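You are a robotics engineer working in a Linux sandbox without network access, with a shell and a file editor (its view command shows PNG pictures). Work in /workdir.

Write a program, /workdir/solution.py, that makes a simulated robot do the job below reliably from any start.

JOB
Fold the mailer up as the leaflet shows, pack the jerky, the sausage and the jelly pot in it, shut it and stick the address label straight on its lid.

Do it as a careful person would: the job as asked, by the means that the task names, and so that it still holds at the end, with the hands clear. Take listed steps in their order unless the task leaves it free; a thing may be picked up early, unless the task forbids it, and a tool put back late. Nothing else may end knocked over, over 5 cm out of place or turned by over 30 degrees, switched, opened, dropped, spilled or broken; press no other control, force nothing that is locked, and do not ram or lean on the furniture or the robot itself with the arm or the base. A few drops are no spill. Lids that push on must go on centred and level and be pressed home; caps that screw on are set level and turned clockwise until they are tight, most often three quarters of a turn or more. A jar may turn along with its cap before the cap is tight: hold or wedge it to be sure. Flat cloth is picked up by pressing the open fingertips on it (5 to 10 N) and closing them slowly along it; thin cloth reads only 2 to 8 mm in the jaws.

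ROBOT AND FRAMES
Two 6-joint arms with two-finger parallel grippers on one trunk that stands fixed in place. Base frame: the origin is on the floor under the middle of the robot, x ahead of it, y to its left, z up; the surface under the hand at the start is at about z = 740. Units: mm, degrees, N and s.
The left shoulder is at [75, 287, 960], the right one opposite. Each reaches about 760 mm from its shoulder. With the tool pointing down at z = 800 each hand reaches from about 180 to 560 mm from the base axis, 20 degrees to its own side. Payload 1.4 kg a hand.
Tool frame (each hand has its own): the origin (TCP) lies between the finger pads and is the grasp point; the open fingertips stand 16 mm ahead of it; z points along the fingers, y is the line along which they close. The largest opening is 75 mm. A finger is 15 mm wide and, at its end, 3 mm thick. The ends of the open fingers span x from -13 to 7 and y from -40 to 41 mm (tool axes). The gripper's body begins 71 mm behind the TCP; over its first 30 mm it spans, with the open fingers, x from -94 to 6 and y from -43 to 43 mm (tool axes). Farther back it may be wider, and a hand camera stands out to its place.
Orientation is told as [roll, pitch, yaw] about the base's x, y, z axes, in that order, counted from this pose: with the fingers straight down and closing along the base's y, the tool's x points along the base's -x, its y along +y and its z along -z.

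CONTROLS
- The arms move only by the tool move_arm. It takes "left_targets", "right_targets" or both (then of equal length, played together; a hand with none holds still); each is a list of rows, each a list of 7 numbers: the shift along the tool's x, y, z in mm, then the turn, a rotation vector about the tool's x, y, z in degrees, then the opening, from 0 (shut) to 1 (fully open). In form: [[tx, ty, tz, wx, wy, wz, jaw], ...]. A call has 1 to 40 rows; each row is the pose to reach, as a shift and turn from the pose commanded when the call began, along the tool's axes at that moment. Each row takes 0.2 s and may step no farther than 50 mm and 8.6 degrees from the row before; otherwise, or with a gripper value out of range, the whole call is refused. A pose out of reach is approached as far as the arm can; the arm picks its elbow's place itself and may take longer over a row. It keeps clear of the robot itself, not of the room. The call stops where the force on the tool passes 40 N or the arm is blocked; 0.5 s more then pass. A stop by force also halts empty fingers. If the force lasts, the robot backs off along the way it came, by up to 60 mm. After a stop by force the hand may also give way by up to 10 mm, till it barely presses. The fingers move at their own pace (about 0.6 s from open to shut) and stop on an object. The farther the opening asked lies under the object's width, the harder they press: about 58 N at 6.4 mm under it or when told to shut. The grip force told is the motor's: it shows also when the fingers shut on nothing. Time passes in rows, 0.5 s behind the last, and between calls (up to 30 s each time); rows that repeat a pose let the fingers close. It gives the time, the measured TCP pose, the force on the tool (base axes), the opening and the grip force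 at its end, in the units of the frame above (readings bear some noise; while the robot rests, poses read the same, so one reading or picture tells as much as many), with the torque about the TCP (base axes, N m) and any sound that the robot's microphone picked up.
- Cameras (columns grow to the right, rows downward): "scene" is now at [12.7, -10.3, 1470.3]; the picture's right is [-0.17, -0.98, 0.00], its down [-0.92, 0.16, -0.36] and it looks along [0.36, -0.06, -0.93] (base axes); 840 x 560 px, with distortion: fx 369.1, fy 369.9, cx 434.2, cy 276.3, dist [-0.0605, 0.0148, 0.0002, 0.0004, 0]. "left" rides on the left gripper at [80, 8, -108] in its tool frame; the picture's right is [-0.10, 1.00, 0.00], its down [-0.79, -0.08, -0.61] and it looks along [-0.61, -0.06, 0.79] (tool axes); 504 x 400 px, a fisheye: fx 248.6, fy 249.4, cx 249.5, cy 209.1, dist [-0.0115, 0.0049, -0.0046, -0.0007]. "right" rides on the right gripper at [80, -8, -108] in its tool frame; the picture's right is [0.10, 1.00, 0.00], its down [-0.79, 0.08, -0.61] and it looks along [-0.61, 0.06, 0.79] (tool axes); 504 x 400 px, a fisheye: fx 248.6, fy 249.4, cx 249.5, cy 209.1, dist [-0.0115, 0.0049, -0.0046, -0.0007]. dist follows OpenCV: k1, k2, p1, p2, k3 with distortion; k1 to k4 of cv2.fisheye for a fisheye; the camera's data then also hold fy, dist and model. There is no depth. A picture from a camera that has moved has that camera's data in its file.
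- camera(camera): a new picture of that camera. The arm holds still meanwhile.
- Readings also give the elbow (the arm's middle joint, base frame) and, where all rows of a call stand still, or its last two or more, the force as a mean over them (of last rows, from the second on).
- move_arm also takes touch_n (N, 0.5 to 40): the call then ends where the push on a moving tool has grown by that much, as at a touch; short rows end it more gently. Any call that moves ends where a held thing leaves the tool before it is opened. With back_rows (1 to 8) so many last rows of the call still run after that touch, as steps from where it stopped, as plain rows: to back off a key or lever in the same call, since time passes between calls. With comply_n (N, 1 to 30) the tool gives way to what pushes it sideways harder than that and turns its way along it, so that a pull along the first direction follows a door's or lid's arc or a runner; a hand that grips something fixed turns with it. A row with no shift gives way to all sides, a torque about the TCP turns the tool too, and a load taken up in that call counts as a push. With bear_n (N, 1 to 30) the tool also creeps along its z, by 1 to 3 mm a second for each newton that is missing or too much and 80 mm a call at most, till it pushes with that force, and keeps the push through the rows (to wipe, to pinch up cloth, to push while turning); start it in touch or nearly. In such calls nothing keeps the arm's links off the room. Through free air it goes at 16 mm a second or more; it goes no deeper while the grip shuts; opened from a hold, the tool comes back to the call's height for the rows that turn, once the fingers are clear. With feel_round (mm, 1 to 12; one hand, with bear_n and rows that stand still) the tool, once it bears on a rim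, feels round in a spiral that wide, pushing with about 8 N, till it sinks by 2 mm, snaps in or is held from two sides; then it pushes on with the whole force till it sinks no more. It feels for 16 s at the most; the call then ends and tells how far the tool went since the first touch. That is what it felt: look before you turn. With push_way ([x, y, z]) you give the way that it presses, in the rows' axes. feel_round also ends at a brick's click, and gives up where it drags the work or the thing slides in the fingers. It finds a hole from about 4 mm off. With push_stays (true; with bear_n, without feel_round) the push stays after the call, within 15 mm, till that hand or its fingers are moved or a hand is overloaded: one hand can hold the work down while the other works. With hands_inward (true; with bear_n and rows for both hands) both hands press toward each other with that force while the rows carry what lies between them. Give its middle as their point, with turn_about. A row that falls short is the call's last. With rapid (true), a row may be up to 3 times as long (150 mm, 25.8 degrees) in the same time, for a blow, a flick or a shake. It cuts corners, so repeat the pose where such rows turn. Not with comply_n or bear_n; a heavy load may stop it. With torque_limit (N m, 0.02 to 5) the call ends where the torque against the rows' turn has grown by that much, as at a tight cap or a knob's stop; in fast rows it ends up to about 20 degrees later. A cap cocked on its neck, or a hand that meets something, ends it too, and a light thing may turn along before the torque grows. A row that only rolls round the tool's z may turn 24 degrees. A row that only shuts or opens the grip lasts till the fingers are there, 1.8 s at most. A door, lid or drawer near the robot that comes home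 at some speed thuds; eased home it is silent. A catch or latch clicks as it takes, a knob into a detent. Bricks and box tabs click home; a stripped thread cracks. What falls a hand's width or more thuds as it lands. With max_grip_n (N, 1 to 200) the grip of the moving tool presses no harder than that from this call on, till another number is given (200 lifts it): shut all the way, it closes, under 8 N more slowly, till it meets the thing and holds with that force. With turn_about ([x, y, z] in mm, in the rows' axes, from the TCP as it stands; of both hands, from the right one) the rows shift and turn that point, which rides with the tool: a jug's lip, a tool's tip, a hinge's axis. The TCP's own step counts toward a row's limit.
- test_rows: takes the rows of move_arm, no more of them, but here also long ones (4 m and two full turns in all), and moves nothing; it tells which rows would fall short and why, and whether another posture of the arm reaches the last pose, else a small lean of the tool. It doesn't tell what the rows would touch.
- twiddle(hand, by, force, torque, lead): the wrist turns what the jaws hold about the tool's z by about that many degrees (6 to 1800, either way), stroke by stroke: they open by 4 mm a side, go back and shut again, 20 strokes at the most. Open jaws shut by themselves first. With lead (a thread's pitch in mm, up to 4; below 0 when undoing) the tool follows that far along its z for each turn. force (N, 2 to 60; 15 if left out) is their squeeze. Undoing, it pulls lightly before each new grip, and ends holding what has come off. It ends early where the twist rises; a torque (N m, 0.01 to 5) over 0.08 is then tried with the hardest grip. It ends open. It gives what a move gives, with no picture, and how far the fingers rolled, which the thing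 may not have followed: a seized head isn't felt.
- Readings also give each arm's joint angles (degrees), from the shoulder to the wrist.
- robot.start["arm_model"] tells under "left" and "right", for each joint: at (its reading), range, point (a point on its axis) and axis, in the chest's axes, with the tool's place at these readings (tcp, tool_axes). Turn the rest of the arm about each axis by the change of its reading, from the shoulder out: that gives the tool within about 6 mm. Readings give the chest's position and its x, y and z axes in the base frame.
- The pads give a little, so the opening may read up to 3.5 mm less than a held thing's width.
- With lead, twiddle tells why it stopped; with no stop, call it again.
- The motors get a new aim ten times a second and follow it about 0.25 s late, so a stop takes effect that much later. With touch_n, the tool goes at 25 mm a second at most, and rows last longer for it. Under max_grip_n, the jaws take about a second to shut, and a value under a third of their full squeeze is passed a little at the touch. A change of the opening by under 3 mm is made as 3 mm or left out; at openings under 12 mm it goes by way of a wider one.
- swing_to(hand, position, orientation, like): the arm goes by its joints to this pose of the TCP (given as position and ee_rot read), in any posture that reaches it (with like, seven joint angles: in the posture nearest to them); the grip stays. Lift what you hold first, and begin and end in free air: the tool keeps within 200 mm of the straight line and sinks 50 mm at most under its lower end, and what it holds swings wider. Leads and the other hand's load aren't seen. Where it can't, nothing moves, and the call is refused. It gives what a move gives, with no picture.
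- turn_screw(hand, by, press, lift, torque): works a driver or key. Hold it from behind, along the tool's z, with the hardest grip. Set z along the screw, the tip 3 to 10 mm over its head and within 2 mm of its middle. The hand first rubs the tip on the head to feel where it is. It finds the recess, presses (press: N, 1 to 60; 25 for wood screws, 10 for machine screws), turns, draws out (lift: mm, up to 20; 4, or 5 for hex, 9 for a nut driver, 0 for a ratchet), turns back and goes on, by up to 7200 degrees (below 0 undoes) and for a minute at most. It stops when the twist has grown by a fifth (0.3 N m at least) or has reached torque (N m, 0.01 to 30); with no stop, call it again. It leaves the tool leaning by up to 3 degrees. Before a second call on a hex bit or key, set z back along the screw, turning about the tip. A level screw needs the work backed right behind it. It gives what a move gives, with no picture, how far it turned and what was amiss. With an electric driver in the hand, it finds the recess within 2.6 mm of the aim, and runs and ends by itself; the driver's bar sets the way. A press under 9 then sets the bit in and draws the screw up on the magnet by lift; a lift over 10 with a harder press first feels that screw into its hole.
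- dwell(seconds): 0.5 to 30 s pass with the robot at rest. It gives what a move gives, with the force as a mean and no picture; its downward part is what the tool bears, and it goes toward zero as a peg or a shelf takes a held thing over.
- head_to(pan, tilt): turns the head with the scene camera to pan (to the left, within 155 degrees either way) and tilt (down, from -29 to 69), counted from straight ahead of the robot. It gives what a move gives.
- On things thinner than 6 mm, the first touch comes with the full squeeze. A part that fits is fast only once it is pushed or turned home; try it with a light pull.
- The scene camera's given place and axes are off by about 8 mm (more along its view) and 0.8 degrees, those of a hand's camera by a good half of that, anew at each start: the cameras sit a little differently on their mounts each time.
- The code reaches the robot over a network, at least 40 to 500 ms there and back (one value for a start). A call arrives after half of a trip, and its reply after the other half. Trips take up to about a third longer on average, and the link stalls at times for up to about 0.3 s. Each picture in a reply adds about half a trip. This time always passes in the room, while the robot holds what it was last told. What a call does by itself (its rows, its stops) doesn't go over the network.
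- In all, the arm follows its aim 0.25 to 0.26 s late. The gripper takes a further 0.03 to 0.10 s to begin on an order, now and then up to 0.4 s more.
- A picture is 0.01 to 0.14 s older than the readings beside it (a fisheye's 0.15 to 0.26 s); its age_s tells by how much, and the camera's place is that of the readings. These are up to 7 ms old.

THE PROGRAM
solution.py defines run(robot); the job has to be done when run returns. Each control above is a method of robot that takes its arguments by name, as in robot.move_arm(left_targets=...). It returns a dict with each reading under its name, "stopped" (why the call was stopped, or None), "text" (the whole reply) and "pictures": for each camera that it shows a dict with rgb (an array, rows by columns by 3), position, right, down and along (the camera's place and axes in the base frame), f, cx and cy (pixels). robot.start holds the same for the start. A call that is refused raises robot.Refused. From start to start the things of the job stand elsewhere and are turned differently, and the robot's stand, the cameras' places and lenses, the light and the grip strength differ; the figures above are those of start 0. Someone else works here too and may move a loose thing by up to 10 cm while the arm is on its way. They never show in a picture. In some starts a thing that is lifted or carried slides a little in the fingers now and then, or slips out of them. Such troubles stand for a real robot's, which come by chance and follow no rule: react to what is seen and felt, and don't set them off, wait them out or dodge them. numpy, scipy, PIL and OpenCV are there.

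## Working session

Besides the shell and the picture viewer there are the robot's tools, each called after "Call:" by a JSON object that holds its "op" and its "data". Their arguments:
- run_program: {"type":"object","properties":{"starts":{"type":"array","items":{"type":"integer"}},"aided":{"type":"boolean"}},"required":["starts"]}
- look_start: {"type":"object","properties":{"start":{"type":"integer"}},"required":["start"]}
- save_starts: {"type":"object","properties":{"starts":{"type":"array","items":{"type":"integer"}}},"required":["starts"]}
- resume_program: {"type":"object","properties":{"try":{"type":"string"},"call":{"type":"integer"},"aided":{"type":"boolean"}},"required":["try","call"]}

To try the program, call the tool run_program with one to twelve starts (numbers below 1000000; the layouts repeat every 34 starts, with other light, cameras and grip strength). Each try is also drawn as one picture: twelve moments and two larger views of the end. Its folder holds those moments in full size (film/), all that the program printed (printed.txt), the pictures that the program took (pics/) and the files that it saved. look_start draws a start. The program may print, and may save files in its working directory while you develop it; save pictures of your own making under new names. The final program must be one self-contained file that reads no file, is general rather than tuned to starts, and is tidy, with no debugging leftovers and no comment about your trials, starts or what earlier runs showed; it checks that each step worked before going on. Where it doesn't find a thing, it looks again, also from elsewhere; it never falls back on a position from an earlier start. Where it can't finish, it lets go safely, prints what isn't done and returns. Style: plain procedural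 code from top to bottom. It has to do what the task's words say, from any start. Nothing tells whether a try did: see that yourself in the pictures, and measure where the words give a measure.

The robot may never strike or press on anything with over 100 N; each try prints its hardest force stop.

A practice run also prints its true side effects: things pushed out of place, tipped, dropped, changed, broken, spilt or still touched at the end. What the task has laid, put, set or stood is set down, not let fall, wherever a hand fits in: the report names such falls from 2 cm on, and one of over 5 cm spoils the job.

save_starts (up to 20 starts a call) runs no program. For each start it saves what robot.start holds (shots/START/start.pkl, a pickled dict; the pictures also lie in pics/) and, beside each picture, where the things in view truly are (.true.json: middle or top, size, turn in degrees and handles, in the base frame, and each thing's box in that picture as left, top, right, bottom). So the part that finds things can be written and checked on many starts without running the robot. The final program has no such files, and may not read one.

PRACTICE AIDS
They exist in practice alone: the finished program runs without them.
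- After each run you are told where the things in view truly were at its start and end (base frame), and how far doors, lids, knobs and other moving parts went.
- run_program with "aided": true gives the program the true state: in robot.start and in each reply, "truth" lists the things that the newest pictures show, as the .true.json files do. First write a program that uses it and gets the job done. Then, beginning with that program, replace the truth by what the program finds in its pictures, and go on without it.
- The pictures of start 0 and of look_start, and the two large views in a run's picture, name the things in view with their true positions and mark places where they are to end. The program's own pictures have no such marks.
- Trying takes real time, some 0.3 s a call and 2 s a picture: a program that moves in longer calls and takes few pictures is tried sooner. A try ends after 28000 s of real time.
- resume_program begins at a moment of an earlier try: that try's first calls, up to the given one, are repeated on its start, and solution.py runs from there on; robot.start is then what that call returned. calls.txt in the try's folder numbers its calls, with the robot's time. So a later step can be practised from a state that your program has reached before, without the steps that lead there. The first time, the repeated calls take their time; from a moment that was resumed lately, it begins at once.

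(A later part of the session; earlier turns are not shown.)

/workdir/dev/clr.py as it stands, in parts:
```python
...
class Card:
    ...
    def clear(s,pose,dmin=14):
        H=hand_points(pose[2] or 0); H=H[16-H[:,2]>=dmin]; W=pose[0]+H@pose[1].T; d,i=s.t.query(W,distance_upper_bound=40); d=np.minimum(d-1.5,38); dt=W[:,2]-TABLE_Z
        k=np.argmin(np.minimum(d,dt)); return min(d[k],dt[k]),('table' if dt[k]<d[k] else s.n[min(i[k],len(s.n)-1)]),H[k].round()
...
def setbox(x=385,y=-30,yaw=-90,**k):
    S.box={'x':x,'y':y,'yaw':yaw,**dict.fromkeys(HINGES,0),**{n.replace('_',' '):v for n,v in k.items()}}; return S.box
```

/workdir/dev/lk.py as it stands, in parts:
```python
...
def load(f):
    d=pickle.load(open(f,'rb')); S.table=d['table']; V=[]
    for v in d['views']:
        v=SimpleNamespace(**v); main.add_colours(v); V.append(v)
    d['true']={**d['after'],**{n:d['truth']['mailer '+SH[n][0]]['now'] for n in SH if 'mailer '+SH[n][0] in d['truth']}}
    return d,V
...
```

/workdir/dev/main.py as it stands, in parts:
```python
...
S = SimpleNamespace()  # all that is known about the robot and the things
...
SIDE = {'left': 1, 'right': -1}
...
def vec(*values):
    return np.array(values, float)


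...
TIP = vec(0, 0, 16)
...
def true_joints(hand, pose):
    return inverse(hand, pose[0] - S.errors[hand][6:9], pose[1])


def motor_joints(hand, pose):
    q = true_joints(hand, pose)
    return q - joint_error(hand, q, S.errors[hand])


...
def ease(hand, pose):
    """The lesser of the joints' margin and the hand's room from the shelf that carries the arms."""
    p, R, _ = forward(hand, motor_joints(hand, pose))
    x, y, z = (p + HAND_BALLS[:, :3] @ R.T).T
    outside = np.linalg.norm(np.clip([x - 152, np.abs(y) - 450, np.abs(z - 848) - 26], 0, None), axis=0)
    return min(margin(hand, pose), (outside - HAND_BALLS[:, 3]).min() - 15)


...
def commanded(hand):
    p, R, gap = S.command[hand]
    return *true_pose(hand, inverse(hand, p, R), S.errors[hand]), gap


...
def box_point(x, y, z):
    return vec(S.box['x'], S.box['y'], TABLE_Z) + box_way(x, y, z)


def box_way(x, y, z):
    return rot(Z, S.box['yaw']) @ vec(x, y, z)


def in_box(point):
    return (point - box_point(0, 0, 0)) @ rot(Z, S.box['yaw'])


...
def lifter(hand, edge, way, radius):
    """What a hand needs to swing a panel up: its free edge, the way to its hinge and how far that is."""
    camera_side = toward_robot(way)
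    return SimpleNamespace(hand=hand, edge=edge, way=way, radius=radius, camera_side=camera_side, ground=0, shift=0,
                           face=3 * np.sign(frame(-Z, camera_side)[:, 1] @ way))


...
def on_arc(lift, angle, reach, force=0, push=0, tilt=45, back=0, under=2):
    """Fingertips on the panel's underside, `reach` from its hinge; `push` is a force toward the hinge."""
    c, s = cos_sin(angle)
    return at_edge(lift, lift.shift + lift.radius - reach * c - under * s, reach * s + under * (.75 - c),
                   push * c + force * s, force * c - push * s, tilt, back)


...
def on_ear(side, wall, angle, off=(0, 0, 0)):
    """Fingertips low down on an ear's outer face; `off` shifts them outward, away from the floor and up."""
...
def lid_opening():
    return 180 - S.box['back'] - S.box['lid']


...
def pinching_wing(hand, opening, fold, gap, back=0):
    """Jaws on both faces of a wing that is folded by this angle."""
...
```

```bash
cd /workdir; sed -n '/== 8 /,$p' runs/107_start9/log.txt | cut -c1-190 | head -70; for s in 31 10; do sed -n '/== 8 /,$p' runs/107_start$s/log.txt | cut -c1-190 | head -42; done
```

```text
== 8 folding in the left ears call 397 t675 real 993
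  400 carry_to:1363 M391,177,1 y-88 t0 F=90 l[ 0 -64 38]g2
  401 carry_to:1364 M390,46,1 y-89 t0 l[130 -70 40]g2
  410 LOOK look_at_wall:1282 d0.004 1.0s err -6.0,-3.8,-0.7 rt=90/94 ri=90/86
  418 fold_ear:1405 lfe=-5 l[-142 -70  14]g0
  419 fold_ear:1405 lfe=8 l[-142 -62  12]g0
  420 fold_ear:1405 lfe=25 l[-142 -49  14]g0
  421 fold_ear:1405 lfe=40 l[-137 -35  14]g0
  422 fold_ear:1405 lfe=60 l[-127 -22  19]g0
  423 fold_ear:1405 lfe=73 l[-115 -17  15]g0
  424 fold_ear:1405 lfe=84 l[-104 -15  16]g0
  425 fold_ear:1405 lfe=100 l[-91 -17 17]g0
  426 fold_ear:1405 lfe=116 l[-79 -22 15]g0
  427 fold_ear:1405 M392,45,0 y-91 t0 lfe=122 l[-72 -19 18]g0
  428 fold_ear:1405 M393,43,0 y-92 t0 B=90 lfe=132 l[-59 -17 21]g0
  430 fold_ear:1406 lfe=134 
  431 fold_ear:1407 lfe=79 l[-130 -29  15]g0
  432 fold_ear:1408 lw=-2 l[-183 -31 113]g0
  433 fold_ear:1403 lid=-17 l[-185 101 118]g0
  435 fold_ear:1405 lbe=-2 l[-135  82  10]g0
  436 fold_ear:1405 lbe=5 l[-142  76  15]g0
  437 fold_ear:1405 lbe=19 l[-145  61  13]g0
  438 fold_ear:1405 lbe=2 l[-146  46  14]g0
  453 LOOK fold_ears:1543 d0.005 0.8s err -7.0,-3.7,0.1 lid=-14/-17 lfe=75/78 lbe=6/2 rt=90/94 ri=90/86
  458 fold_ear:1405 lfe=91 l[-99 -15 17]g0
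  459 fold_ear:1405 lfe=107 l[-87 -23 14]g0
  460 fold_ear:1405 lfe=122 l[-72 -18 17]g0
  461 fold_ear:1405 M396,40,0 y-95 t0 lfe=126 l[-67 -17 19]g0
  462 fold_ear:1405 M397,38,0 y-96 t0 lfe=136 rt=93 l[-57 -19 22]g0
  465 fold_ear:1407 lfe=81 l[-129 -29  15]g0
  468 fold_ear:1404 lbe=4 l[-141  83  15]g0
  469 fold_ear:1405 lbe=15 l[-142  69  9]g0
  470 fold_ear:1405 lbe=3 l[-144  57  15]g0
  480 fold_ear:1405 lfe=83 l[-68 41 26]g0
  482 fold_ear:1407 lfe=79 l[-127  28  16]g0
  486 LOOK fold_ears:1543 d0.004 0.8s err -7.7,-4.1,0.2 B=88/91 lid=-13/-18 lfe=73/79 lbe=7/3 rt=90/93 ri=90/86
  491 fold_ear:1405 lfe=92 l[-98 -17 16]g0
  492 fold_ear:1405 lfe=104 l[-89 -20 16]g0
  493 fold_ear:1405 lfe=124 l[-72 -20 17]g0
  494 fold_ear:1405 M399,36,0 y-97 t0 l[-72 -18 19]g0
  495 fold_ear:1405 M402,31,0 y-101 t0 lfe=129 l[-66 -17 20]g0
  497 fold_ear:1406 lfe=131 
  498 fold_ear:1407 lfe=81 l[-130 -29  15]g0
  499 fold_ear:1408 lid=-13 l[-182 -32 113]g0
  500 fold_ear:1403 lw=1 l[-194  89 119]g0
  501 fold_ear:1404 lbe=6 l[-141  83  14]g0
  502 fold_ear:1405 lbe=4 l[-141  69  15]g0
  509 fold_ear:1405 lfe=84 l[-90 24 19]g0
  510 fold_ear:1405 lfe=88 l[-82 27 21]g0
  511 fold_ear:1405 lfe=86 l[-73 37 29]g0
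  512 fold_ear:1405 lfe=89 l[-68 41 28]g0
  515 fold_ear:1407 lfe=80 l[-127  29  17]g0
  519 LOOK fold_ears:1543 d0.014 0.8s err -6.8,-4.7,-0.5 lid=-10/-13 lfe=75/80 lbe=7/4 rt=90/93 ri=90/86
  524 fold_ear:1405 lfe=92 l[-98 -16 16]g0
  525 fold_ear:1405 lfe=105 l[-88 -21 14]g0
  526 fold_ear:1405 lfe=126 l[-70 -20 17]g0
  527 fold_ear:1405 M404,29,0 y-102 t0 lfe=125 l[-74 -24 17]g0
  528 fold_ear:1405 M408,24,0 y-107 t0 lfe=137 lw=11 l[-66 -21 19]g0
  529 fold_ear:1405 lfe=141 lw=12 l[-66 -22 19]g0
  530 fold_ear:1406 M409,22,0 y-108 t0 
  531 fold_ear:1407 lid=-10 lfe=85 l[-128 -29  15]g0
  532 fold_ear:1408 lw=1 l[-182 -32 114]g0
  533 fold_ear:1403  l[-195  98 111]g0 left hand out of reach, approached as far as the arm can:row 21 (row 21: joint 4 at its end (1 is at the shoulder); short by 3.0 mm and 3.0 degrees)
  543 fold_ear:1405 lfe=94 l[-90 17 25]g0
  544 fold_ear:1405 lfe=104 l[-79 19 28]g0
  549 fold_ear:1407 lfe=85 l[-122  9  32]g0
  553 LOOK fold_ears:1543 d0.011 0.8s err -7.4,-3.8,0.2 lfe=84/85 lbe=7/4 ri=90/86
FAILURE the left ears could not be folded in
== 8 folding in the left ears call 509 t980 real 1364
  512 carry_to:1363 F=89 l[ 2 -62 38]g2
  513 carry_to:1364 M397,30,1 y-89 t0 l[ 123 -103  40]g2
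  522 LOOK look_at_wall:1282 d0.055 3.5s err -2.2,1.5,-0.2 B=88/16 lid=-84/84 tf=1/-58 lbe=-23/-0 lw=2/-42 rw=-3/-44 rt=90/94 ri=90/86
  530 fold_ear:1405 lfe=-8 l[-142 -72  15]g0
  531 fold_ear:1405 lfe=7 l[-143 -62  12]g0
  532 fold_ear:1405 lfe=21 l[-142 -52  13]g0
  533 fold_ear:1405 lfe=39 l[-140 -35  14]g0
  534 fold_ear:1405 lfe=58 l[-127 -25  17]g0
  535 fold_ear:1405 lfe=73 l[-116 -19  17]g0
  536 fold_ear:1405 lfe=86 l[-106 -16  17]g0
  537 fold_ear:1405 lfe=96 l[-95 -13 17]g0
  538 fold_ear:1405 lfe=116 l[-79 -19 17]g0
  539 fold_ear:1405 lfe=129 l[-70 -25 16]g0
  540 fold_ear:1405 lfe=150 l[-59 -36 15]g0
  543 fold_ear:1407 lfe=89 l[-129 -30  15]g0
  546 fold_ear:1404 M399,28,0 y-91 t0 l[-147 111  16]g0
  558 fold_ear:1405 B=8 l[-74 33 24]g0
  566 LOOK fold_ears:1543 d0.070 2.7s err -1.0,3.7,0.0 B=88/8 lid=-8/84 tf=1/-58 lfe=88/89 lbe=-19/-1 lw=2/-42 rw=-3/-44 rt=90/94 ri=90/86
  588 LOOK fold_ears:1543 d0.071 3.0s err -1.2,3.6,0.1 B=88/8 lid=-9/84 tf=1/-58 lbe=-18/-1 lw=2/-42 rw=-3/-44 rt=90/94 ri=90/86
  610 LOOK fold_ears:1543 d0.070 2.8s err -1.1,3.3,0.1 B=88/8 lid=-8/84 tf=1/-58 lbe=-19/-1 lw=2/-42 rw=-3/-44 rt=90/94 ri=90/86
  632 LOOK fold_ears:1543 d0.070 2.9s err -1.4,3.7,0.1 B=88/8 lid=-9/84 tf=1/-58 lbe=-20/-1 lw=2/-42 rw=-3/-44 rt=90/94 ri=90/86
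FAILURE the left ears could not be folded in
== 8 folding in the left ears call 455 t934 real 1275
  459 carry_to:1364 M388,46,1 y-90 t0 F=90 l[105 -75 40]g2
  468 LOOK look_at_wall:1282 d0.008 1.0s err -3.5,0.6,0.6 rt=90/94 ri=90/85
  476 fold_ear:1405 lfe=-8 l[-142 -73  14]g0
  477 fold_ear:1405 lfe=7 l[-143 -63  12]g0
  478 fold_ear:1405 lfe=24 l[-141 -50  14]g0
  479 fold_ear:1405 lfe=40 l[-140 -36  14]g0
  480 fold_ear:1405 lfe=60 l[-128 -23  17]g0
  481 fold_ear:1405 lfe=72 l[-118 -18  17]g0
  482 fold_ear:1405 lfe=84 l[-106 -16  16]g0
  483 fold_ear:1405 lfe=100 l[-92 -15 17]g0
  484 fold_ear:1405 lfe=114 l[-82 -23 15]g0
  485 fold_ear:1405 M390,44,0 y-91 t0 lfe=123 l[-72 -17 18]g0
  486 fold_ear:1405 B=90 lfe=132 l[-59 -16 22]g0
  487 fold_ear:1405 lfe=134 l[-58 -19 22]g0
  488 fold_ear:1406 M391,42,0 y-92 t0 
  489 fold_ear:1407 lfe=80 l[-130 -29  14]g0
  490 fold_ear:1408 lw=-2 l[-183 -32 113]g0
  491 fold_ear:1403 lid=-18 l[-183 103 119]g0
  493 fold_ear:1405 lbe=-9 l[-133  86  9]g0
  494 fold_ear:1405 lbe=0 l[-143  79  16]g0
  495 fold_ear:1405 lbe=15 l[-144  66  13]g0
  496 fold_ear:1405 lbe=27 l[-143  53  15]g0
  497 fold_ear:1405 lbe=36 l[-141  38  15]g0
  498 fold_ear:1405 lbe=48 l[-133  31  15]g0
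  499 fold_ear:1405 lbe=66 l[-119  23  15]g0
  500 fold_ear:1405 lbe=78 l[-108  24  19]g0
  501 fold_ear:1405 lbe=90 l[-98 22 16]g0
  502 fold_ear:1405 lbe=104 l[-87 25 21]g0
  503 fold_ear:1405 lbe=118 l[-77 31 25]g0
  504 fold_ear:1405 lbe=127 l[-72 35 25]g0
  505 fold_ear:1405 lbe=133 l[-69 39 26]g0
  506 fold_ear:1405 lfe=82 lbe=138 l[-68 40 26]g0
  508 fold_ear:1407 lfe=80 lbe=82 l[-128  29  16]g0
  512 LOOK fold_ears:1543 d0.017 0.8s err -3.4,0.6,0.3 lid=-12/-18 lfe=74/80 lbe=82/82 rt=90/94 ri=90/85
  516 fold_ear:1405 lfe=82 l[-109 -17  16]g0
  517 fold_ear:1405 lfe=92 l[-99 -15 16]g0
  518 fold_ear:1405 lfe=107 lbe=90 l[-88 -22 15]g0
  519 fold_ear:1405 lfe=123 lbe=106 l[-73 -20 18]g0
  520 fold_ear:1405 M395,39,0 y-95 t0 lfe=125 lbe=82 l[-69 -15 19]g0
  521 fold_ear:1405 lfe=134 l[-59 -17 22]g0
  524 fold_ear:1407 lfe=80 lbe=69 l[-130 -29  15]g0
```

```bash
cd /workdir/dev; tail -12 clr.py; cat > t43.py <<'E'
from clr import *
setbox(390,46)
S.box.update({'front':89.5,'back':90,'lid':-12,'left back ear':-15,'right front ear':90,'right back ear':90,'right outer':90,'right top':90,'right inner':90})
for wall in ('front','back'):
  for a in (-35,0,45,90,105,120,135,152):
    S.box[f'left {wall} ear']=a
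    pose=on_ear('left',wall,a); c=Card(S.box,skip=(f'left {wall} ear','floor'))
    q=true_joints('left',pose)
    print(wall,a,in_box(pose[0]+pose[1]@TIP).round(),c.clear(pose),q.round(),round(ease('left',pose)), in_box(pose[0]+pose[1]@vec(-44,0,-166)).round())
  S.box[f'left {wall} ear']=85
E
python t43.py
```

```text
        for x in np.arange(-94,7,10):
            for y in np.arange(-60,61,10):
                if z==-71 or abs(y)==60 or x in(-94,6): P.append((x,y,z))
    for z in range(-105,-230,-12):
        for a in range(0,360,24): P.append((-44+33*cos_sin(a)[0],33*cos_sin(a)[1],z))
    for x in range(10,75,8): P.append((x,0,-105))
    for a in(-1,0,1):
        for b in(-1,0,1):
            for c in(-1,0,1): P.append((90+17*a,18*b,-118+17*c))
    _c[gap]=np.array(P,float); return _c[gap]
def setbox(x=385,y=-30,yaw=-90,**k):
    S.box={'x':x,'y':y,'yaw':yaw,**dict.fromkeys(HINGES,0),**{n.replace('_',' '):v for n,v in k.items()}}; return S.box
front -35 [-130.  -93.   14.] (np.float64(26.002295598506976), 'table', array([ 8., -6.,  0.])) [ 34.  12. 150.  -1.  91. -42.] 25 [-122. -137.  196.]
front 0 [-142.  -68.   14.] (np.float64(20.864135418778915), 'table', array([ 8., -6.,  0.])) [ 25.  12. 164. -35.  86. -34.] 11 [-169. -150.  180.]
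front 45 [-134.  -34.   15.] (np.float64(16.59149946622885), np.str_('left outer'), array([8., 6., 0.])) [  9.  20. 154. -31.  63. -12.] 21 [-217.  -91.  173.]
front 90 [-102.  -17.   15.] (np.float64(10.442200333204145), np.str_('left wing'), array([-94.,   0., -60.])) [  5.  35. 126.   4.  44. -12.] 42 [-226.   -1.  155.]
front 105 [-90. -17.  15.] (np.float64(0.534339024981751), np.str_('left wing'), array([-94.,  20., -71.])) [  8.  36. 121.  10.  44. -20.] 42 [-207.    9.  159.]
front 120 [-78. -21.  15.] (np.float64(-0.737374812054438), np.str_('left wing'), array([-94.,  30., -85.])) [ 11.  37. 118.  15.  45. -27.] 43 [-189.   14.  162.]
front 135 [-69. -27.  15.] (np.float64(-0.3642291501992616), np.str_('left wing'), array([ -94.,   40., -101.])) [ 13.  38. 115.  21.  45. -35.] 43 [-171.   16.  166.]
front 152 [-60. -36.  15.] (np.float64(-0.8268343121882482), np.str_('left wing'), array([ -74.,   60., -101.])) [ 16.  38. 113.  25.  46. -43.] 44 [-154.   14.  169.]
back -35 [-130.   94.   14.] (np.float64(17.37300718522374), 'table', array([-94.,  60., -71.])) [ -1.  79.  43.  75.  39. -20.] 3 [-263.  167.  123.]
back 0 [-142.   70.   14.] (np.float64(16.64054922928743), np.str_('left outer'), array([8., 6., 0.])) [ -3.  70.  60.  67.  39. -23.] 20 [-276.  141.  125.]
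back 45 [-134.   35.   14.] (np.float64(12.081948517286516), np.str_('left inner'), array([  6.,  60., -71.])) [ -3.  58.  87.  45.  36. -16.] 34 [-278.   89.  121.]
back 90 [-103.   23.   14.] (np.float64(10.237914085435344), np.str_('left inner'), array([  6.,  60., -71.])) [ -1.  42. 130. -24.  41.  36.] 39 [-257.   -1.  118.]
back 105 [-92.  23.  18.] (np.float64(8.075532289869601), np.str_('left front ear'), array([  9.,  -9., -16.])) [  1.  42. 134. -34.  43.  45.] 41 [-246.  -11.  117.]
back 120 [-82.  27.  20.] (np.float64(4.335833766923984), np.str_('left front ear'), array([  9.,   0., -24.])) [  3.  42. 137. -43.  46.  52.] 38 [-235.  -18.  117.]
back 135 [-74.  33.  24.] (np.float64(1.6611434754215932), np.str_('left front ear'), array([ 10.,   0., -36.])) [  5.  43. 139. -51.  50.  59.] 36 [-227.  -25.  116.]
back 152 [-68.  40.  26.] (np.float64(0.6477677696688064), np.str_('left front ear'), array([ 10.,  16., -36.])) [  7.  44. 140. -57.  53.  65.] 31 [-218.  -28.  115.]
```

```bash
cd /workdir; sed -n '/== 7 /,/== 8/p' runs/107_start31/log.txt | cut -c1-190 | tail -32; echo; sed -n '/== 13 /,$p' runs/107_start18/log.txt | cut -c1-230;  sed -n '/== 16 /,$p' runs/107_start25/log.txt | cut -c1-230;  sed -n '/== 16 /,$p' runs/107_start0/log.txt | cut -c1-230; sed -n '/== 1 /,$p' runs/107_start30/log.txt | cut -c1-230 | head -40
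```

```text
== 7 locking the right side call 454 t880 real 1200
  471 hook:1252 ro=5 rt=3 ri=3 r[241 -6 22]g0
  472 hook:1253 ro=0 rt=1 ri=1 r[254 -11 20]g0
  484 hook:1258 ro=6 rt=5 ri=5 r[238 -6 27]g0
  485 hook:1259 ro=12 rt=11 ri=10 r[229 -6 53]g0
  486 raise_side:1451 ro=87 rt=7 ri=6 r[ 98 -10 124]g0
  489 LOOK raise_side:1453 d0.078 3.2s err -1.4,4.8,0.0 B=95/16 lid=-64/84 tf=1/-58 lw=2/-43 rbe=97/88 rw=-3/-45 ro=85/87 rt=7/6 ri=7/6
  490 roll_over:1474 rfe=90 rbe=90 ro=90 r[117  2 108]g75
  491 roll_over:1475 rt=99 ri=15 r[89 -9 59]g72
  492 lock_side:1501 ri=58 r[90 20 27]g30
  494 lock_side:1505 M409,172,0 y-79 t0 r[89 28 22]g30
  495 lock_side:1506 M412,186,2 y-79 t1 rt=72 ri=109 r[86 32 24]g8
  496 lock_side:1509 M412,185,0 y-79 t0 rt=70 r[86 31 23]g14
  497 lock_side:1510 M412,183,0 y-79 t0 r[88 37 25]g14
  498 lock_side:1512 ri=110 r[89 38 26]g9
  500 lock_side:1514 M412,181,10 y-79 t5 rt=95 ri=85 r[90 34 17]g20 heard:click, click
  501 lock_side:1518 M412,167,1 y-79 t0 r[93 35 24]g35
  509 LOOK fold_side:1559 d0.063 4.2s err -1.4,0.3,-0.2 B=89/16 lid=-82/84 tf=1/-58 lw=2/-42 rw=-3/-44 ro=95/90 ri=92/86
== 8 folding in the left ears call 509 t980 real 1364

== 13 folding in the wings of the lid call 682 t1145 real 1724
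  683 crease_wings:1678  l[-353 -52 232]g75 left hand out of reach, approached as far as the arm can:row 5 (row 5: joint 4 at its end (1 is at the shoulder); short by 20.0 mm and 2.0 degrees)
  685 crease_wings:1678  l[-353 -50 233]g75 left hand out of reach, approached as far as the arm can:row 2 (row 2: joint 4 at its end (1 is at the shoulder); short by 16.0 mm and 0.0 degrees)
  687 crease_wings:1678  l[-346 -39 234]g75 left hand out of reach, approached as far as the arm can:row 2 (row 2: joint 4 at its end (1 is at the shoulder); short by 11.0 mm and 1.0 degrees)
  689 crease_wings:1678  l[-344 -38 235]g75 left hand out of reach, approached as far as the arm can:row 2 (row 2: joint 4 at its end (1 is at the shoulder); short by 16.0 mm and 0.0 degrees)
FAILURE the left hand could not get there: out of reach
== 16 sticking the label on call 669 t1435 real 2028
  676 LOOK push_mailer_:1856 d0.000 0.1s err 53.8,6.1,4.3 lt=90/95 li=90/85 rt=90/94 ri=90/85
  677 find label scene 0.58 err [ -1. -20.] 90
  679 find label right None
  682 find label right 0.79 err [ 7. -3.] -0
  683 find label scene None
  685 find label right 0.79 err [ 7. -3.] -0
  686 take_label:1936  r[490 -77 162]g75 right hand out of reach, approached as far as the arm can:row 13 (row 13: joint 4 at its end (1 is at the shoulder); short by 19.0 mm and 4.0 degrees)
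  688 take_label:1936  r[488 -78 161]g45 right hand out of reach, approached as far as the arm can:row 2 (row 2: joint 4 at its end (1 is at the shoulder); short by 13.0 mm and 0.0 degrees)
  690 take_label:1936  r[513 -86 160]g45 right hand out of reach, approached as far as the arm can:row 3 (row 3: joint 4 at its end (1 is at the shoulder); short by 29.0 mm and 6.0 degrees)
  692 take_label:1936  r[510 -87 163]g45 right hand out of reach, approached as far as the arm can:row 2 (row 2: joint 4 at its end (1 is at the shoulder); short by 9.0 mm and 1.0 degrees)
FAILURE the right hand could not get there: out of reach
== 16 sticking the label on call 651 t1281 real 1834
  658 LOOK push_mailer_:1856 d0.000 0.1s err 48.3,1.6,7.8 lt=90/95 li=90/85 ri=90/86
  659 find label scene 0.57 err [12. -4.] -2
  661 find label right None
  664 find label right 0.60 err [ 594. -141.] -17
  665 locate:872  r[247 -73 220]g75 right hand out of reach, approached as far as the arm can:row 3 (row 3: joint 4 at its end (1 is at the shoulder); short by 28.0 mm and 1.0 degrees)
  667 locate:872  r[247 -74 221]g75 right hand out of reach, approached as far as the arm can:row 2 (row 2: joint 4 at its end (1 is at the shoulder); short by 17.0 mm and 0.0 degrees)
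  669 locate:872  r[221 -72 222]g75 right hand out of reach, approached as far as the arm can:row 2 (row 2: joint 4 at its end (1 is at the shoulder); short by 13.0 mm and 0.0 degrees)
  671 locate:872  r[222 -72 222]g75 right hand out of reach, approached as far as the arm can:row 2 (row 2: joint 4 at its end (1 is at the shoulder); short by 16.0 mm and 0.0 degrees)
FAILURE the right hand could not get there: out of reach
== 1 making room call 51 t102 real 99
  52 find label scene 0.86 err [-7. -2.] 0
  53 find sausage scene 0.69 err [-1.  6.] 0
  54 find jerky scene 0.67 err [-11.  -1.] 0
  55 find jelly pot scene 0.96 err [-11.  -1.] -0
  58 find sausage left 0.76 err [-3.  0.] 0
  62 pick:995 sausa523,343,55 y-144 t1 l[-341 -105  48]g36
  63 set_aside:1043 sausa478,472,56 y172 t1 l[-405 -228  50]g36
  64 set_aside:1045 sausa481,474,18 y171 t0 l[-408 -226  10]g36
  68 find sausage left 0.76 err [-5.  1.] 0
  71 find jelly pot left 0.72 err [-7.  2.] -0
  73 pick:991  l[ -70 -252  48]g68 left hand out of reach, approached as far as the arm can:row 1 (row 1: the arm would meet the robot's body; short by 4.0 mm and 0.0 degrees)
  77 find jelly pot left 0.80 err [-7.  2.] -0
  80 find jelly pot left 0.84 err [-6.  2.] -0
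  81 pick:989  l[ -68 -250  62]g68 left hand out of reach, approached as far as the arm can:row 3 (row 3: the arm would meet the robot's body; short by 8.0 mm and 0.0 degrees)
  83 pick:991  l[ -68 -250  62]g68 left hand out of reach, approached as far as the arm can:row 1 (row 1: the arm would meet the robot's body; short by 9.0 mm and 0.0 degrees)
  87 find jelly pot left 0.91 err [-5.  3.] -0
  90 find jelly pot left 0.85 err [-6.  2.] -0
  91 pick:989  l[ -71 -254  63]g68 left hand out of reach, approached as far as the arm can:row 3 (row 3: the arm would meet the robot's body; short by 8.0 mm and 0.0 degrees)
  93 pick:991  l[ -72 -254  62]g68 left hand out of reach, approached as far as the arm can:row 1 (row 1: the arm would meet the robot's body; short by 11.0 mm and 0.0 degrees)
  97 find jelly pot left 0.92 err [-6.  2.] -0
  100 find jelly pot left 0.85 err [-6.  3.] -0
  101 pick:989  l[ -72 -252  60]g68 left hand out of reach, approached as far as the arm can:row 3 (row 3: the arm would meet the robot's body; short by 5.0 mm and 0.0 degrees)
  103 pick:991  l[ -72 -252  60]g68 left hand out of reach, approached as far as the arm can:row 1 (row 1: the arm would meet the robot's body; short by 12.0 mm and 0.0 degrees)
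  107 find jelly pot left 0.91 err [-6.  2.] -0
  110 find jelly pot left 0.86 err [-6.  2.] -0
  111 pick:989  l[ -71 -251  60]g68 left hand out of reach, approached as far as the arm can:row 3 (row 3: the arm would meet the robot's body; short by 7.0 mm and 0.0 degrees)
  113 pick:991  l[ -71 -251  60]g68 left hand out of reach, approached as far as the arm can:row 1 (row 1: the arm would meet the robot's body; short by 12.0 mm and 0.0 degrees)
  117 find jelly pot left 0.93 err [-6.  2.] -0
FAILURE the jelly pot could not be picked up
```

```bash
cd /workdir; sed -n '/== 4 /,/== 7/p' runs/107_start31/log.txt | grep -v felt | cut -c1-200 | tail -75
```

```text
  306 overbend:1268 M401,40,0 y-1 t0 lw=-25 rw=-25 l[-6 34 33]g0
  307 overbend:1268 M400,42,0 y0 t0 B=44 tf=-106 lw=-27 rw=-27 l[-4 34 29]g0
  308 overbend:1268 lid=147 lw=-31 rw=-31 l[-4 34 29]g0
  309 overbend:1268 lw=-34 rw=-35 l[-2 34 28]g0
  310 overbend:1268 B=41 lid=149 tf=-104 lw=-38 rw=-39 l[ 1 34 23]g0
  311 overbend:1272 B=32 lid=160 tf=-89 lw=-75 rw=-78 
  312 overbend:1273 B=28 lid=156 tf=-80 lw=-67 rw=-68 l[ 1 -54 36]g0
  313 fold_back_wa:1328  l[ -3 -195  76]g0 left hand out of reach, approached as far as the arm can:row 9 (row 9: joint 4 at its end (1 is at the shoulder); short by 15.0 mm and 0.0 degrees)
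  315 fold_back_wa:1329 M398,53,0 y-2 t0 F=81 B=21 lid=100 tf=-54 lw=-43 rw=-44 r[ 1 75 98]g0
  323 LOOK look_at_wall:1282 d0.080 10.5s err -28.7,76.4,-171.6 F=103/81 B=109/21 lid=-53/100 tf=1/-54 lfe=9/-13 lbe=-9/0 lw=2/-43 rfe=38/-13 rbe=-8/0 rw=-3/-44
== 5 turning call 323 t564 real 752
  324 carry_to:1361 lid=103 l[ 35 -70 110]g60
  325 carry_to:1362 M407,44,17 y4 t16 B=17 lid=109 l[ 35 -64 40]g60
  326 carry_to:1363 M407,40,0 y4 t0 lid=100 l[ 35 -63 38]g0
  327 carry_to:1364 M423,23,1 y12 t0 l[ 43 -11 37]g0
  328 carry_to:1365 M430,16,1 y12 t0 l[ 43 -11 37]g45
  336 LOOK look_at_wall:1282 d0.096 10.5s err -29.4,65.9,-174.7 F=112/81 B=111/18 lid=-43/100 tf=1/-54 lfe=8/-13 lbe=-10/0 lw=2/-43 rfe=45/-13 rbe=84/0 rw=-3/-44
  337 carry_to:1361 B=19 lid=107 l[ 34 -69 110]g60
  338 carry_to:1362 M430,19,18 y12 t16 B=17 lid=133 tf=-58 l[ 35 -63 43]g60
  339 carry_to:1363 M432,14,1 y13 t0 lid=102 l[ 35 -63 40]g0
  340 carry_to:1364 lid=99 l[ 53 -66 37]g0
  341 carry_to:1365 M435,11,1 y13 t0 l[ 54 -67 37]g44
  349 LOOK look_at_wall:1282 d0.059 11.5s err -9.6,-5.9,1.2 F=86/81 B=77/16 lid=-5/99 tf=1/-58 lfe=-7/-13 lbe=-65/0 lw=2/-43 rfe=-19/-13 rbe=66/0 rw=-3/-44
  352 carry_to:1363 M436,3,1 y14 t0 F=90 lid=98 r[-34 -62 40]g2
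  353 carry_to:1364 M410,99,1 y-55 t0 r[-65 118 41]g2
  354 carry_to:1365 F=87 r[-63 119 40]g45
  362 LOOK look_at_wall:1282 d0.026 11.2s err -1.7,2.3,0.4 B=31/16 lid=70/97 tf=1/-58 lfe=-13/-13 lbe=-13/0 lw=2/-43 rfe=-16/-13 rbe=-10/0 rw=-3/-44
  365 carry_to:1363 F=89 l[-35 -64 38]g2
  366 carry_to:1364 M398,160,1 y-89 t0 l[-122  -5  37]g2
  367 carry_to:1365 F=87 l[-125  -7  37]g45
  375 LOOK look_at_wall:1282 d0.058 10.8s err -1.2,2.9,-0.3 B=14/17 lid=-35/97 tf=1/-58 lbe=-0/0 lw=2/-43 rfe=-13/-13 rbe=-3/0 rw=-3/-44
== 6 folding in the right ears call 375 t723 real 953
  383 fold_ear:1405 rfe=-10 r[142 -74 14]g0
  384 fold_ear:1405 F=89 rfe=2 r[145 -63 13]g0
  385 fold_ear:1405 F=91 rfe=16 r[144 -52 14]g0
  386 fold_ear:1405 rfe=31 r[140 -41 15]g0
  387 fold_ear:1405 rfe=52 r[131 -26 18]g0
  388 fold_ear:1405 rfe=70 r[117 -20 18]g0
  389 fold_ear:1405 F=89 rfe=84 r[106 -16 19]g0
  390 fold_ear:1405 F=87 rfe=96 r[ 94 -14 18]g0
  391 fold_ear:1405 rfe=111 r[ 82 -17 19]g0
  392 fold_ear:1405 F=85 rfe=126 r[ 71 -24 19]g0
  393 fold_ear:1405 rfe=148 r[ 60 -35 17]g0
  395 fold_ear:1406 F=83 rfe=150 
  396 fold_ear:1407 rfe=88 r[129 -29 14]g0
  401 fold_ear:1405 rbe=2 r[144 91  4]g0
  402 fold_ear:1405 M395,159,1 y-91 t0 rbe=16 r[139 63  4]g0
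  403 fold_ear:1405 M392,159,0 y-92 t0 rbe=21 r[139 52  8]g0
  404 fold_ear:1405 rbe=44 r[129 50 29]g0
  405 fold_ear:1405 B=16 rbe=64 r[120 65 41]g0
  406 fold_ear:1405 rbe=84 r[108 68 49]g0
  407 fold_ear:1405 rbe=99 r[99 66 44]g0
  408 fold_ear:1405 rbe=101 r[97 77 45]g0
  409 fold_ear:1405 M397,163,0 y-88 t0 lid=96 r[89 78 33]g0
  410 fold_ear:1405 M402,168,0 y-83 t0 r[76 85 36]g0
  411 fold_ear:1405 M404,171,0 y-80 t0 rbe=60 r[46 58 27]g0
  412 fold_ear:1405 B=14 rbe=52 r[61 75 29]g0
  414 fold_ear:1407 rbe=49 r[127 65 37]g0
  418 LOOK fold_ears:1543 d0.016 1.0s err -0.7,2.5,0.0 B=26/15 lid=72/95 tf=1/-58 lw=2/-43 rfe=92/88 rbe=49/49 rw=-3/-44
  422 fold_ear:1405 B=15 rbe=57 r[125 58 43]g0
  423 fold_ear:1405 rbe=60 r[118 53 37]g0
  424 fold_ear:1405 rbe=78 r[106 54 40]g0
  425 fold_ear:1405 rbe=97 r[95 58 43]g0
  426 fold_ear:1405 rbe=112 r[84 65 47]g0
  427 fold_ear:1405 rbe=125 r[74 68 44]g0
  428 fold_ear:1405 rbe=146 r[64 73 33]g0
  429 fold_ear:1405 rbe=148 r[65 76 31]g0
  431 fold_ear:1407 rbe=88 r[127 59 37]g0
  435 LOOK fold_ears:1543 d0.017 1.0s err -0.6,2.6,-0.3 B=25/16 lid=74/95 tf=1/-58 lw=2/-43 rfe=91/88 rbe=95/88 rw=-3/-44
  437 right_back_w:1424 lid=84 rw=-52 r[110 136 119]g0
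  438 right_back_w:1425 rw=-45 r[105 119 101]g0
  450 right_front_:1440 F=92 r[ 81 -70 47]g0
  451 right_front_:1441 F=88 r[ 81 -96 107]g0
  454 LOOK right_walls:1531 d0.067 3.7s err 0.2,2.8,-0.0 F=95/88 B=94/16 lid=-64/84 tf=1/-58 lw=2/-43 rbe=97/88 rw=-3/-45
== 7 locking the right side call 454 t880 real 1200
```

```bash
cd /workdir; sed -n '/== 4 /,/== 5/p' runs/107_start31/log.txt | cut -c1-200 | head -44; echo; sed -n '/== 4 /,/== 5/p' runs/107_start17/log.txt | cut -c1-200 | head -44
```

```text
== 4 folding up the back wall call 251 t426 real 537
  271 hook:1252 B=4 lid=4 l[ 0 310 36]g0
  272 hook:1253 B=0 lid=-0 l[ -1 323 39]g0
  284 hook:1258 B=5 lid=5 l[ 1 309 38]g0
  285 hook:1259 B=11 lid=11 tf=4 l[ 1 294 88]g0
  286 fold_back_wa:1318  l[ 1 290 91]g0 left hand out of reach, approached as far as the arm can:row 2 (row 2: joint 4 at its end (1 is at the shoulder); short by 2.0 mm and 5.0 degrees)
  288 fold_back_wa:1320 lid=132 tf=0 l[-2 46 80]g0
  291 LOOK fold_back_wa:1321 d0.036 3.6s err -2.9,47.3,-178.9 F=83/87 B=67/10 lid=13/132
  292 overbend:1266 B=3 l[ 3 -29 62]g0
  293 overbend:1266 lid=134 l[ 1 -30 58]g0
  294 overbend:1266 B=6 tf=-1 l[ 2 -25 57]g0
  295 overbend:1266 lid=137 tf=-6 lw=-3 rw=-3 l[ 2 -23 56]g0
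  296 overbend:1266 B=8 tf=-14 lw=-6 rw=-6 l[ 1 -18 56]g0
  297 overbend:1266 M403,39,0 y-1 t0 B=12 lid=139 tf=-31 lw=-8 rw=-8 l[-1 -5 55]g0
  298 overbend:1266 B=24 tf=-62 l[-10 26 62]g0
  300 overbend:1266 tf=-66 lw=-10 rw=-10 l[-11 28 58]g0
  301 overbend:1266 B=32 lid=141 tf=-87 lw=-13 rw=-13 l[-10 35 51]g0
  302 overbend:1268 B=44 tf=-106 lw=-15 rw=-15 l[-9 43 39]g0
  felt [  1.8  -3.6 -15.3] [-9. 43. 39.]
  303 overbend:1268 lid=143 lw=-18 rw=-18 l[-9 40 37]g0
  felt [  3.9  -9.1 -13.6] [-9. 40. 37.]
  304 overbend:1268 lw=-20 rw=-20 l[-8 38 35]g0
  felt [  5.5 -12.7 -13. ] [-8. 38. 35.]
  305 overbend:1268 B=41 lid=145 tf=-103 lw=-23 rw=-23 l[-7 35 34]g0
  felt [  6.6 -13.6 -13.5] [-7. 35. 34.]
  306 overbend:1268 M401,40,0 y-1 t0 lw=-25 rw=-25 l[-6 34 33]g0
  felt [  7.4 -13.4 -14.5] [-6. 34. 33.]
  307 overbend:1268 M400,42,0 y0 t0 B=44 tf=-106 lw=-27 rw=-27 l[-4 34 29]g0
  felt [  8.3 -13.4 -15.5] [-4. 34. 29.]
  308 overbend:1268 lid=147 lw=-31 rw=-31 l[-4 34 29]g0
  felt [  9.  -12.2 -17.3] [-4. 34. 29.]
  309 overbend:1268 lw=-34 rw=-35 l[-2 34 28]g0
  felt [  9.1 -10.5 -19.2] [-2. 34. 28.]
  310 overbend:1268 B=41 lid=149 tf=-104 lw=-38 rw=-39 l[ 1 34 23]g0
  felt [  8.7  -8.4 -20.6] [ 1. 34. 23.]
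  311 overbend:1272 B=32 lid=160 tf=-89 lw=-75 rw=-78 
  312 overbend:1273 B=28 lid=156 tf=-80 lw=-67 rw=-68 l[ 1 -54 36]g0
  313 fold_back_wa:1328  l[ -3 -195  76]g0 left hand out of reach, approached as far as the arm can:row 9 (row 9: joint 4 at its end (1 is at the shoulder); short by 15.0 mm and 0.0 degrees)
  315 fold_back_wa:1329 M398,53,0 y-2 t0 F=81 B=21 lid=100 tf=-54 lw=-43 rw=-44 r[ 1 75 98]g0
  323 LOOK look_at_wall:1282 d0.080 10.5s err -28.7,76.4,-171.6 F=103/81 B=109/21 lid=-53/100 tf=1/-54 lfe=9/-13 lbe=-9/0 lw=2/-43 rfe=38/-13 rbe=-8/0 rw=-3/-44
== 5 turning call 323 t564 real 752

== 4 folding up the back wall call 192 t336 real 419
  224 hook:1258 B=5 lid=5 l[ 0 313 39]g0
  225 hook:1259 B=12 lid=11 tf=3 l[ 0 298 88]g0
  226 fold_back_wa:1318 B=65 lid=9 tf=-1 l[ 0 113 131]g0
  227 fold_back_wa:1320 B=85 lid=0 l[-1 69 53]g0
  230 LOOK fold_back_wa:1321 d0.012 0.5s err -1.2,-1.3,-0.1 B=86/85
  231 overbend:1266 B=92 l[-2 62 61]g0
  232 overbend:1266 B=97 l[ 1 56 60]g0
  233 overbend:1266 B=105 lid=-1 l[ 1 48 60]g0
  234 overbend:1266 B=108 lid=-6 l[ 1 46 52]g0
  235 overbend:1266 B=114 lid=-13 l[ 2 41 51]g0
  236 overbend:1266 B=126 lid=-32 l[ 1 30 46]g0
  237 overbend:1266 B=135 lid=-44 l[ 1 24 41]g0
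  238 overbend:1266 M387,-27,0 y-4 t0 B=138 lid=-47 lbe=-5 rbe=-5 l[ 1 20 39]g0
  239 overbend:1268 B=140 lid=-50 lbe=-10 rbe=-10 l[ 1 18 38]g0
  felt [ -0.4 -13.9  -8.1] [ 1. 18. 38.]
  240 overbend:1268 B=142 lid=-53 lbe=-14 rbe=-14 l[ 1 17 37]g0
  felt [ -0.3 -15.   -9.3] [ 1. 17. 37.]
  241 overbend:1268 B=144 lid=-55 lbe=-19 rbe=-19 l[ 1 16 35]g0
  felt [ -0.1 -16.2 -10.5] [ 1. 16. 35.]
  242 overbend:1268 B=146 lid=-58 lbe=-24 rbe=-24 l[ 1 15 33]g0
  felt [ -0.3 -17.  -12.1] [ 1. 15. 33.]
  243 overbend:1272 B=148 lid=-60 lbe=-32 rbe=-32 
  244 overbend:1273 B=81 lid=-33 lbe=-16 rbe=-16 l[ -1 115 23]g0
  253 LOOK look_at_wall:1282 d0.000 1.9s err 0.1,-4.0,0.3 lbe=-23/-16 rbe=-18/-16
== 5 turning call 253 t455 real 616
```

```bash
cd /workdir/dev; python - <<'E'
from clr import *
import pickle,glob,os
st=pickle.load(open('../shots/0/start.pkl','rb'))
for j in st['arm_model']['left']['joints'] if 'joints' in st['arm_model']['left'] else [st['arm_model']['left']]: print(j)
def ck(n,k):
    for f in glob.glob('ck2/*.pkl'):
        a,b=pickle.load(open(f,'rb'))
        if b['n']==n and b['k']==k and os.path.getmtime(f)>os.path.getmtime('../runs/106_start1/log.txt'): vars(S).update(a); return
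    print('none')
ck(251,4); print(S.box['x'],S.box['y'],S.box['yaw'],S.errors['left'])
lift = lifter('left', box_point(0, 313, 0), box_way(0,-1,0), 251)
for a in ((20,251,2,1,45),(22, 240, 1.5, 1, 60),(24, 212, 1.5, 1, 70),(28, 172, 2, 1, 70),(40, 160, 2, 0, 68),(55, 150, 2, 0, 66),(70, 140, 2, 0, 65),(66,56,3,1,65),(20,130,0,0,65),(20,255,0,0,62),(20,290,0,0,55)):
    print(a,motor_joints('left',on_arc(lift,*a)))
ck(682,13); print(S.box['x'],S.box['y'],S.box['yaw'],S.errors['left'],lid_opening())
print('park',motor_joints('left',commanded('left')))
for h in SIDE:
  for a in ((lid_opening(),0,75,55),(lid_opening(),0,75),(102,0,0),(102,60,0),(102,118,0),(102,64,40,55)): print(h,a,motor_joints(h,pinching_wing(h,*a)))
E
```

```text
{'at': [40.48, 10.2, 0.0, 83.71, 85.86, 90.17, 40.36], 'range': [[-148.0, 173.0], [-88.0, 118.0], [0.0, 0.0], [2.0, 175.0], [-88.0, 88.0], [2.0, 178.0], [-118.0, 118.0]], 'point': [[60.0, 300.0, -40.9], [75.2, 287.0, 0.0], [75.2, 287.0, 0.0], [110.8, 256.7, 259.8], [299.8, 95.3, 303.0], [330.1, 69.5, 229.1], [300.2, 95.1, 193.7]], 'axis': [[0.0, 0.0, -1.0], [0.6492, 0.7606, 0.0], [0.0, 0.0, 0.0], [0.6492, 0.7606, 0.0], [0.6492, 0.7606, 0.0], [0.7606, -0.6492, 0.0039], [-0.0049, 0.0003, 1.0]], 'slides': [False, False, False, False, False, False, False], 'tcp': [256.8, 95.2, 62.5], 'tool_axes': [[-1.0, 0.0022, -0.0049], [0.0022, 1.0, -0.0003], [0.0049, -0.0003, -1.0]]}
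396.87385960283996 51.03390704042395 -1.0442851631856138 [ 0.2 -1.4  0.8 -1.8  0.9 -3.3 -6.5 -1.9  1.2  6.8 -0.4 -0.7 -0.6 -0.1 -0.3]
(20, 251, 2, 1, 45) [-24.4  54.   72.4  80.7  47.4 -30.3]
(22, 240, 1.5, 1, 60) [-26.2  64.5  62.9  94.8  37.4 -42.3]
(24, 212, 1.5, 1, 70) [-24.4  70.8  60.8 101.8  29.9 -50.8]
(28, 172, 2, 1, 70) [-19.1  65.6  71.5  90.3  25.7 -43.6]
(40, 160, 2, 0, 68) [-15.2  56.9  79.8  81.4  24.4 -34.2]
(55, 150, 2, 0, 66) [ -9.8  48.5  87.5  70.   23.4 -21.9]
(70, 140, 2, 0, 65) [-4.1 42.8 93.9 57.1 22.8 -9. ]
(66, 56, 3, 1, 65) [-0.1 52.2 99.  34.7 22.1 -0.4]
(20, 130, 0, 0, 65) [-14.9  62.6  81.7  68.   28.1 -30.3]
(20, 255, 0, 0, 62) [-28.9  69.9  55.  100.2  38.9 -47.2]
(20, 290, 0, 0, 55) [-31.2  67.8  50.6 100.8  45.  -44.1]
423.69968487866703 -34.92549694691793 -95.90751512695951 [-0.2 -1.8  0.8 -3.2  1.5 -4.2 -4.9 -3.8 -2.1 -2.4 -1.7 12.5 -0.3 -0.4 -0.1] 98.3072831279218
park [-20.2   9.5  94.8  84.5  58.8 -96.3]
left (np.float64(98.3072831279218), 0, 75, 55) [  9.5  68.9  13.  105.2  43.  -81.1]
left (np.float64(98.3072831279218), 0, 75) [ 14.   59.4  40.2  82.9  42.9 -74.7]
left (102, 0, 0) [ 13.7  73.9  13.  100.9  42.2 -75.1]
left (102, 60, 0) [24.8 27.4 92.9 29.4 77.4 -1.4]
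left (102, 118, 0) [ 39.9  45.8  60.6  63.1 120.8  59.6]
left (102, 64, 40, 55) [25.5 16.  99.3 31.8 81.4  1.5]
right (np.float64(98.3072831279218), 0, 75, 55) [ -0.9  40.3  66.2  79.4  46.6 -79.3]
right (np.float64(98.3072831279218), 0, 75) [  4.2  39.8  75.9  65.   46.7 -72. ]
right (102, 0, 0) [  3.8  46.3  65.4  74.4  45.8 -72.6]
right (102, 60, 0) [ 17.2  15.8 110.   23.9  83.6   1.8]
right (102, 118, 0) [ 33.4  35.1  78.9  59.5 125.7  65.6]
right (102, 64, 40, 55) [ 18.6   4.1 114.1  28.9  88.1   5.1]
```

```bash
cd /workdir; for s in 17 18 25 0 13 22; do echo "start $s: $(awk '/^==/{if($2>=8)printf " |%s:",$2; k=$2} k>=8{for(i=3;i<=NF;i++) if($i~/^M[0-9]/) printf " %s%s(%s)",$i,$(i+1),substr($2,1,4) substr($2,length($2)-2)}' runs/107_start$s/log.txt)"; done; sed -n '/== 9 /,/== 10/p' runs/107_start18/log.txt | cut -c1-200 | tail -50
```

```text
start 17:  |8: M387,1,1y-90(carr364) M388,-1,0y-91(fold405) M390,-3,0y-93(fold405) |9: M394,-2,0y-94(lock505) M399,-15,3y-93(lock506) M399,-13,0y-92(lock509) M402,-14,0y-93(lock510) M403,-14,9y-92(lock514) M399,1,1y-92(lock518) |10: M407,1,0y-93(push586) |11: |12: |13: M408,2,0y-91(crea680) M406,4,1y-92(crea682) M409,3,1y-91(crea683) M412,2,0y-92(crea686) M414,1,1y-91(crea688) |14: M422,2,0y-93(bend712) M427,1,1y-92(bend713) M434,-1,1y-91(bend714) |15: M432,-2,0y-91(ente749) M430,-2,0y-91(ente752) M428,-1,0y-92(tuck781) |16:
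start 18:  |8: M384,-44,0y-92(fold405) |9: M388,-43,0y-93(lock505) M392,-55,2y-92(lock506) M392,-54,0y-92(lock509) M393,-50,0y-92(lock510) M392,-50,6y-92(lock514) M391,-40,1y-93(lock518) |10: M413,-39,1y-97(push586) |11: M415,-40,0y-97(put_604) |12: |13:
start 25:  |8: M381,-40,1y-90(carr363) M378,-32,1y-90(carr364) M378,-34,0y-91(fold406) |9: M383,-34,0y-92(lock505) M388,-47,2y-91(lock506) M388,-45,0y-91(lock509) M389,-42,0y-91(lock510) M390,-41,8y-91(lock514) M388,-29,1y-91(lock518) |10: M394,-30,1y-88(push586) |11: M393,-32,1y-90(put_604) |12: |13: M395,-32,1y-90(crea686) M397,-33,1y-89(crea688) |14: M406,-30,1y-91(bend712) M409,-31,1y-91(bend713) M424,-35,1y-90(bend714) |15: M420,-36,0y-89(ente749) M418,-35,0y-89(ente752) M415,-34,0y-91(tuck781) |16:
start 0:  |8: M382,-30,0y-92(fold405) |9: M387,-30,0y-92(lock505) M390,-44,2y-92(lock506) M390,-43,0y-92(lock509) M391,-41,0y-92(lock510) M391,-40,9y-92(lock514) M386,-29,1y-93(lock518) |10: M394,-30,1y-93(push586) |11: M396,-30,0y-93(put_604) |12: |13: M398,-30,1y-93(crea683) M402,-29,1y-95(crea686) |14: M408,-28,0y-96(bend712) M411,-30,0y-95(bend713) M426,-34,3y-94(bend714) M425,-35,0y-94(bend716) |15: M423,-34,0y-94(ente752) M421,-34,0y-95(tuck786) |16:
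start 13:  |8: M393,73,0y-90(carr363) M397,-22,0y-89(carr364) M397,-24,0y-89(carr365) M399,-25,0y-90(fold405) |9: M403,-25,0y-92(lock505) M407,-38,2y-92(lock506) M407,-36,0y-92(lock509) M409,-35,1y-91(lock512) M409,-35,9y-92(lock514) M406,-21,1y-92(lock518) |10: M411,-20,1y-93(push586) |11: M409,-20,1y-93(put_607) |12: |13: M412,-22,1y-92(crea683) M414,-22,1y-93(crea686) |14: M421,-20,0y-95(bend712) M424,-21,1y-94(bend713) M438,-26,1y-93(bend714) |15: M435,-27,0y-92(ente749) M433,-26,0y-92(ente752) M430,-25,0y-93(tuck781) |16:
start 22:  |8: M380,-21,1y-91(carr364) M377,-28,1y-91(carr364) |9: M380,-28,0y-92(lock505) M386,-44,4y-91(lock506) M386,-41,0y-91(lock509) M386,-37,0y-91(lock510) M386,-37,9y-91(lock514) M383,-26,1y-92(lock518) |10: M388,-26,1y-91(push586) |11: M385,-25,0y-89(put_607) |12: |13: M386,-27,0y-87(crea683) M388,-28,1y-88(crea686) |14: M398,-26,0y-90(bend712) M405,-27,0y-89(bend713) M411,-28,1y-89(bend714) |15: M408,-29,0y-89(ente749) M406,-29,0y-89(ente752) M404,-28,0y-89(tuck786) |16:
== 9 locking the left side call 523 t899 real 1349
  524 hook:1246 lid=-10 l[-267  -8  93]g0
  544 hook:1252 lo=6 lt=4 li=3 l[-241  -8  22]g0
  545 hook:1253 lo=0 lt=0 li=1 l[-255 -10  23]g0
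  567 LOOK raise_side:1453 d0.006 0.6s err 6.3,4.0,0.7 rt=90/94 ri=90/85
  584 hook:1252 lo=5 lt=3 li=3 l[-242  -8  20]g0
  585 hook:1253 lo=0 lt=1 li=1 l[-255  -9  19]g0
  599 hook:1258 lo=5 lt=4 li=4 l[-241  -7  21]g0
  600 hook:1259 lo=12 lt=11 li=10 l[-231  -8  51]g0
  601 raise_side:1451 lfe=89 lo=86 lt=7 li=6 l[-100 -11 120]g0
  604 seen lbe=89
  604 LOOK raise_side:1453 d0.008 0.6s err 5.9,4.4,0.6 lfe=79/89 lbe=81/89 lo=86/86 lt=2/6 li=8/6 rt=90/94 ri=90/85
  605 roll_over:1474 lo=90 l[-119  1 106]g75
  606 roll_over:1475 lt=98 li=11 l[-87 -9 60]g72
  607 lock_side:1501 li=57 l[-88 21 29]g29
  609 lock_side:1505 M388,-43,0 y-93 t0 li=60 l[-88 28 21]g29
  610 lock_side:1506 M392,-55,2 y-92 t1 lt=76 li=104 l[-87 32 22]g9
  611 lock_side:1509 M392,-54,0 y-92 t0 lt=80 li=99 l[-88 29 21]g14 heard:click, click
  612 lock_side:1510 M393,-50,0 y-92 t0 B=89 lt=87 li=93 l[-91 36 20]g14
  615 lock_side:1514 M392,-50,6 y-92 t3 lt=94 li=86 l[-92 33 17]g20
  616 lock_side:1518 M391,-40,1 y-93 t0 l[-94 33 23]g34
  624 LOOK fold_side:1559 d0.008 0.6s err 7.7,5.8,0.7 lt=89/95 li=90/85 rt=90/94 ri=90/85
== 10 packing the sausage call 624 t1032 real 1583
```

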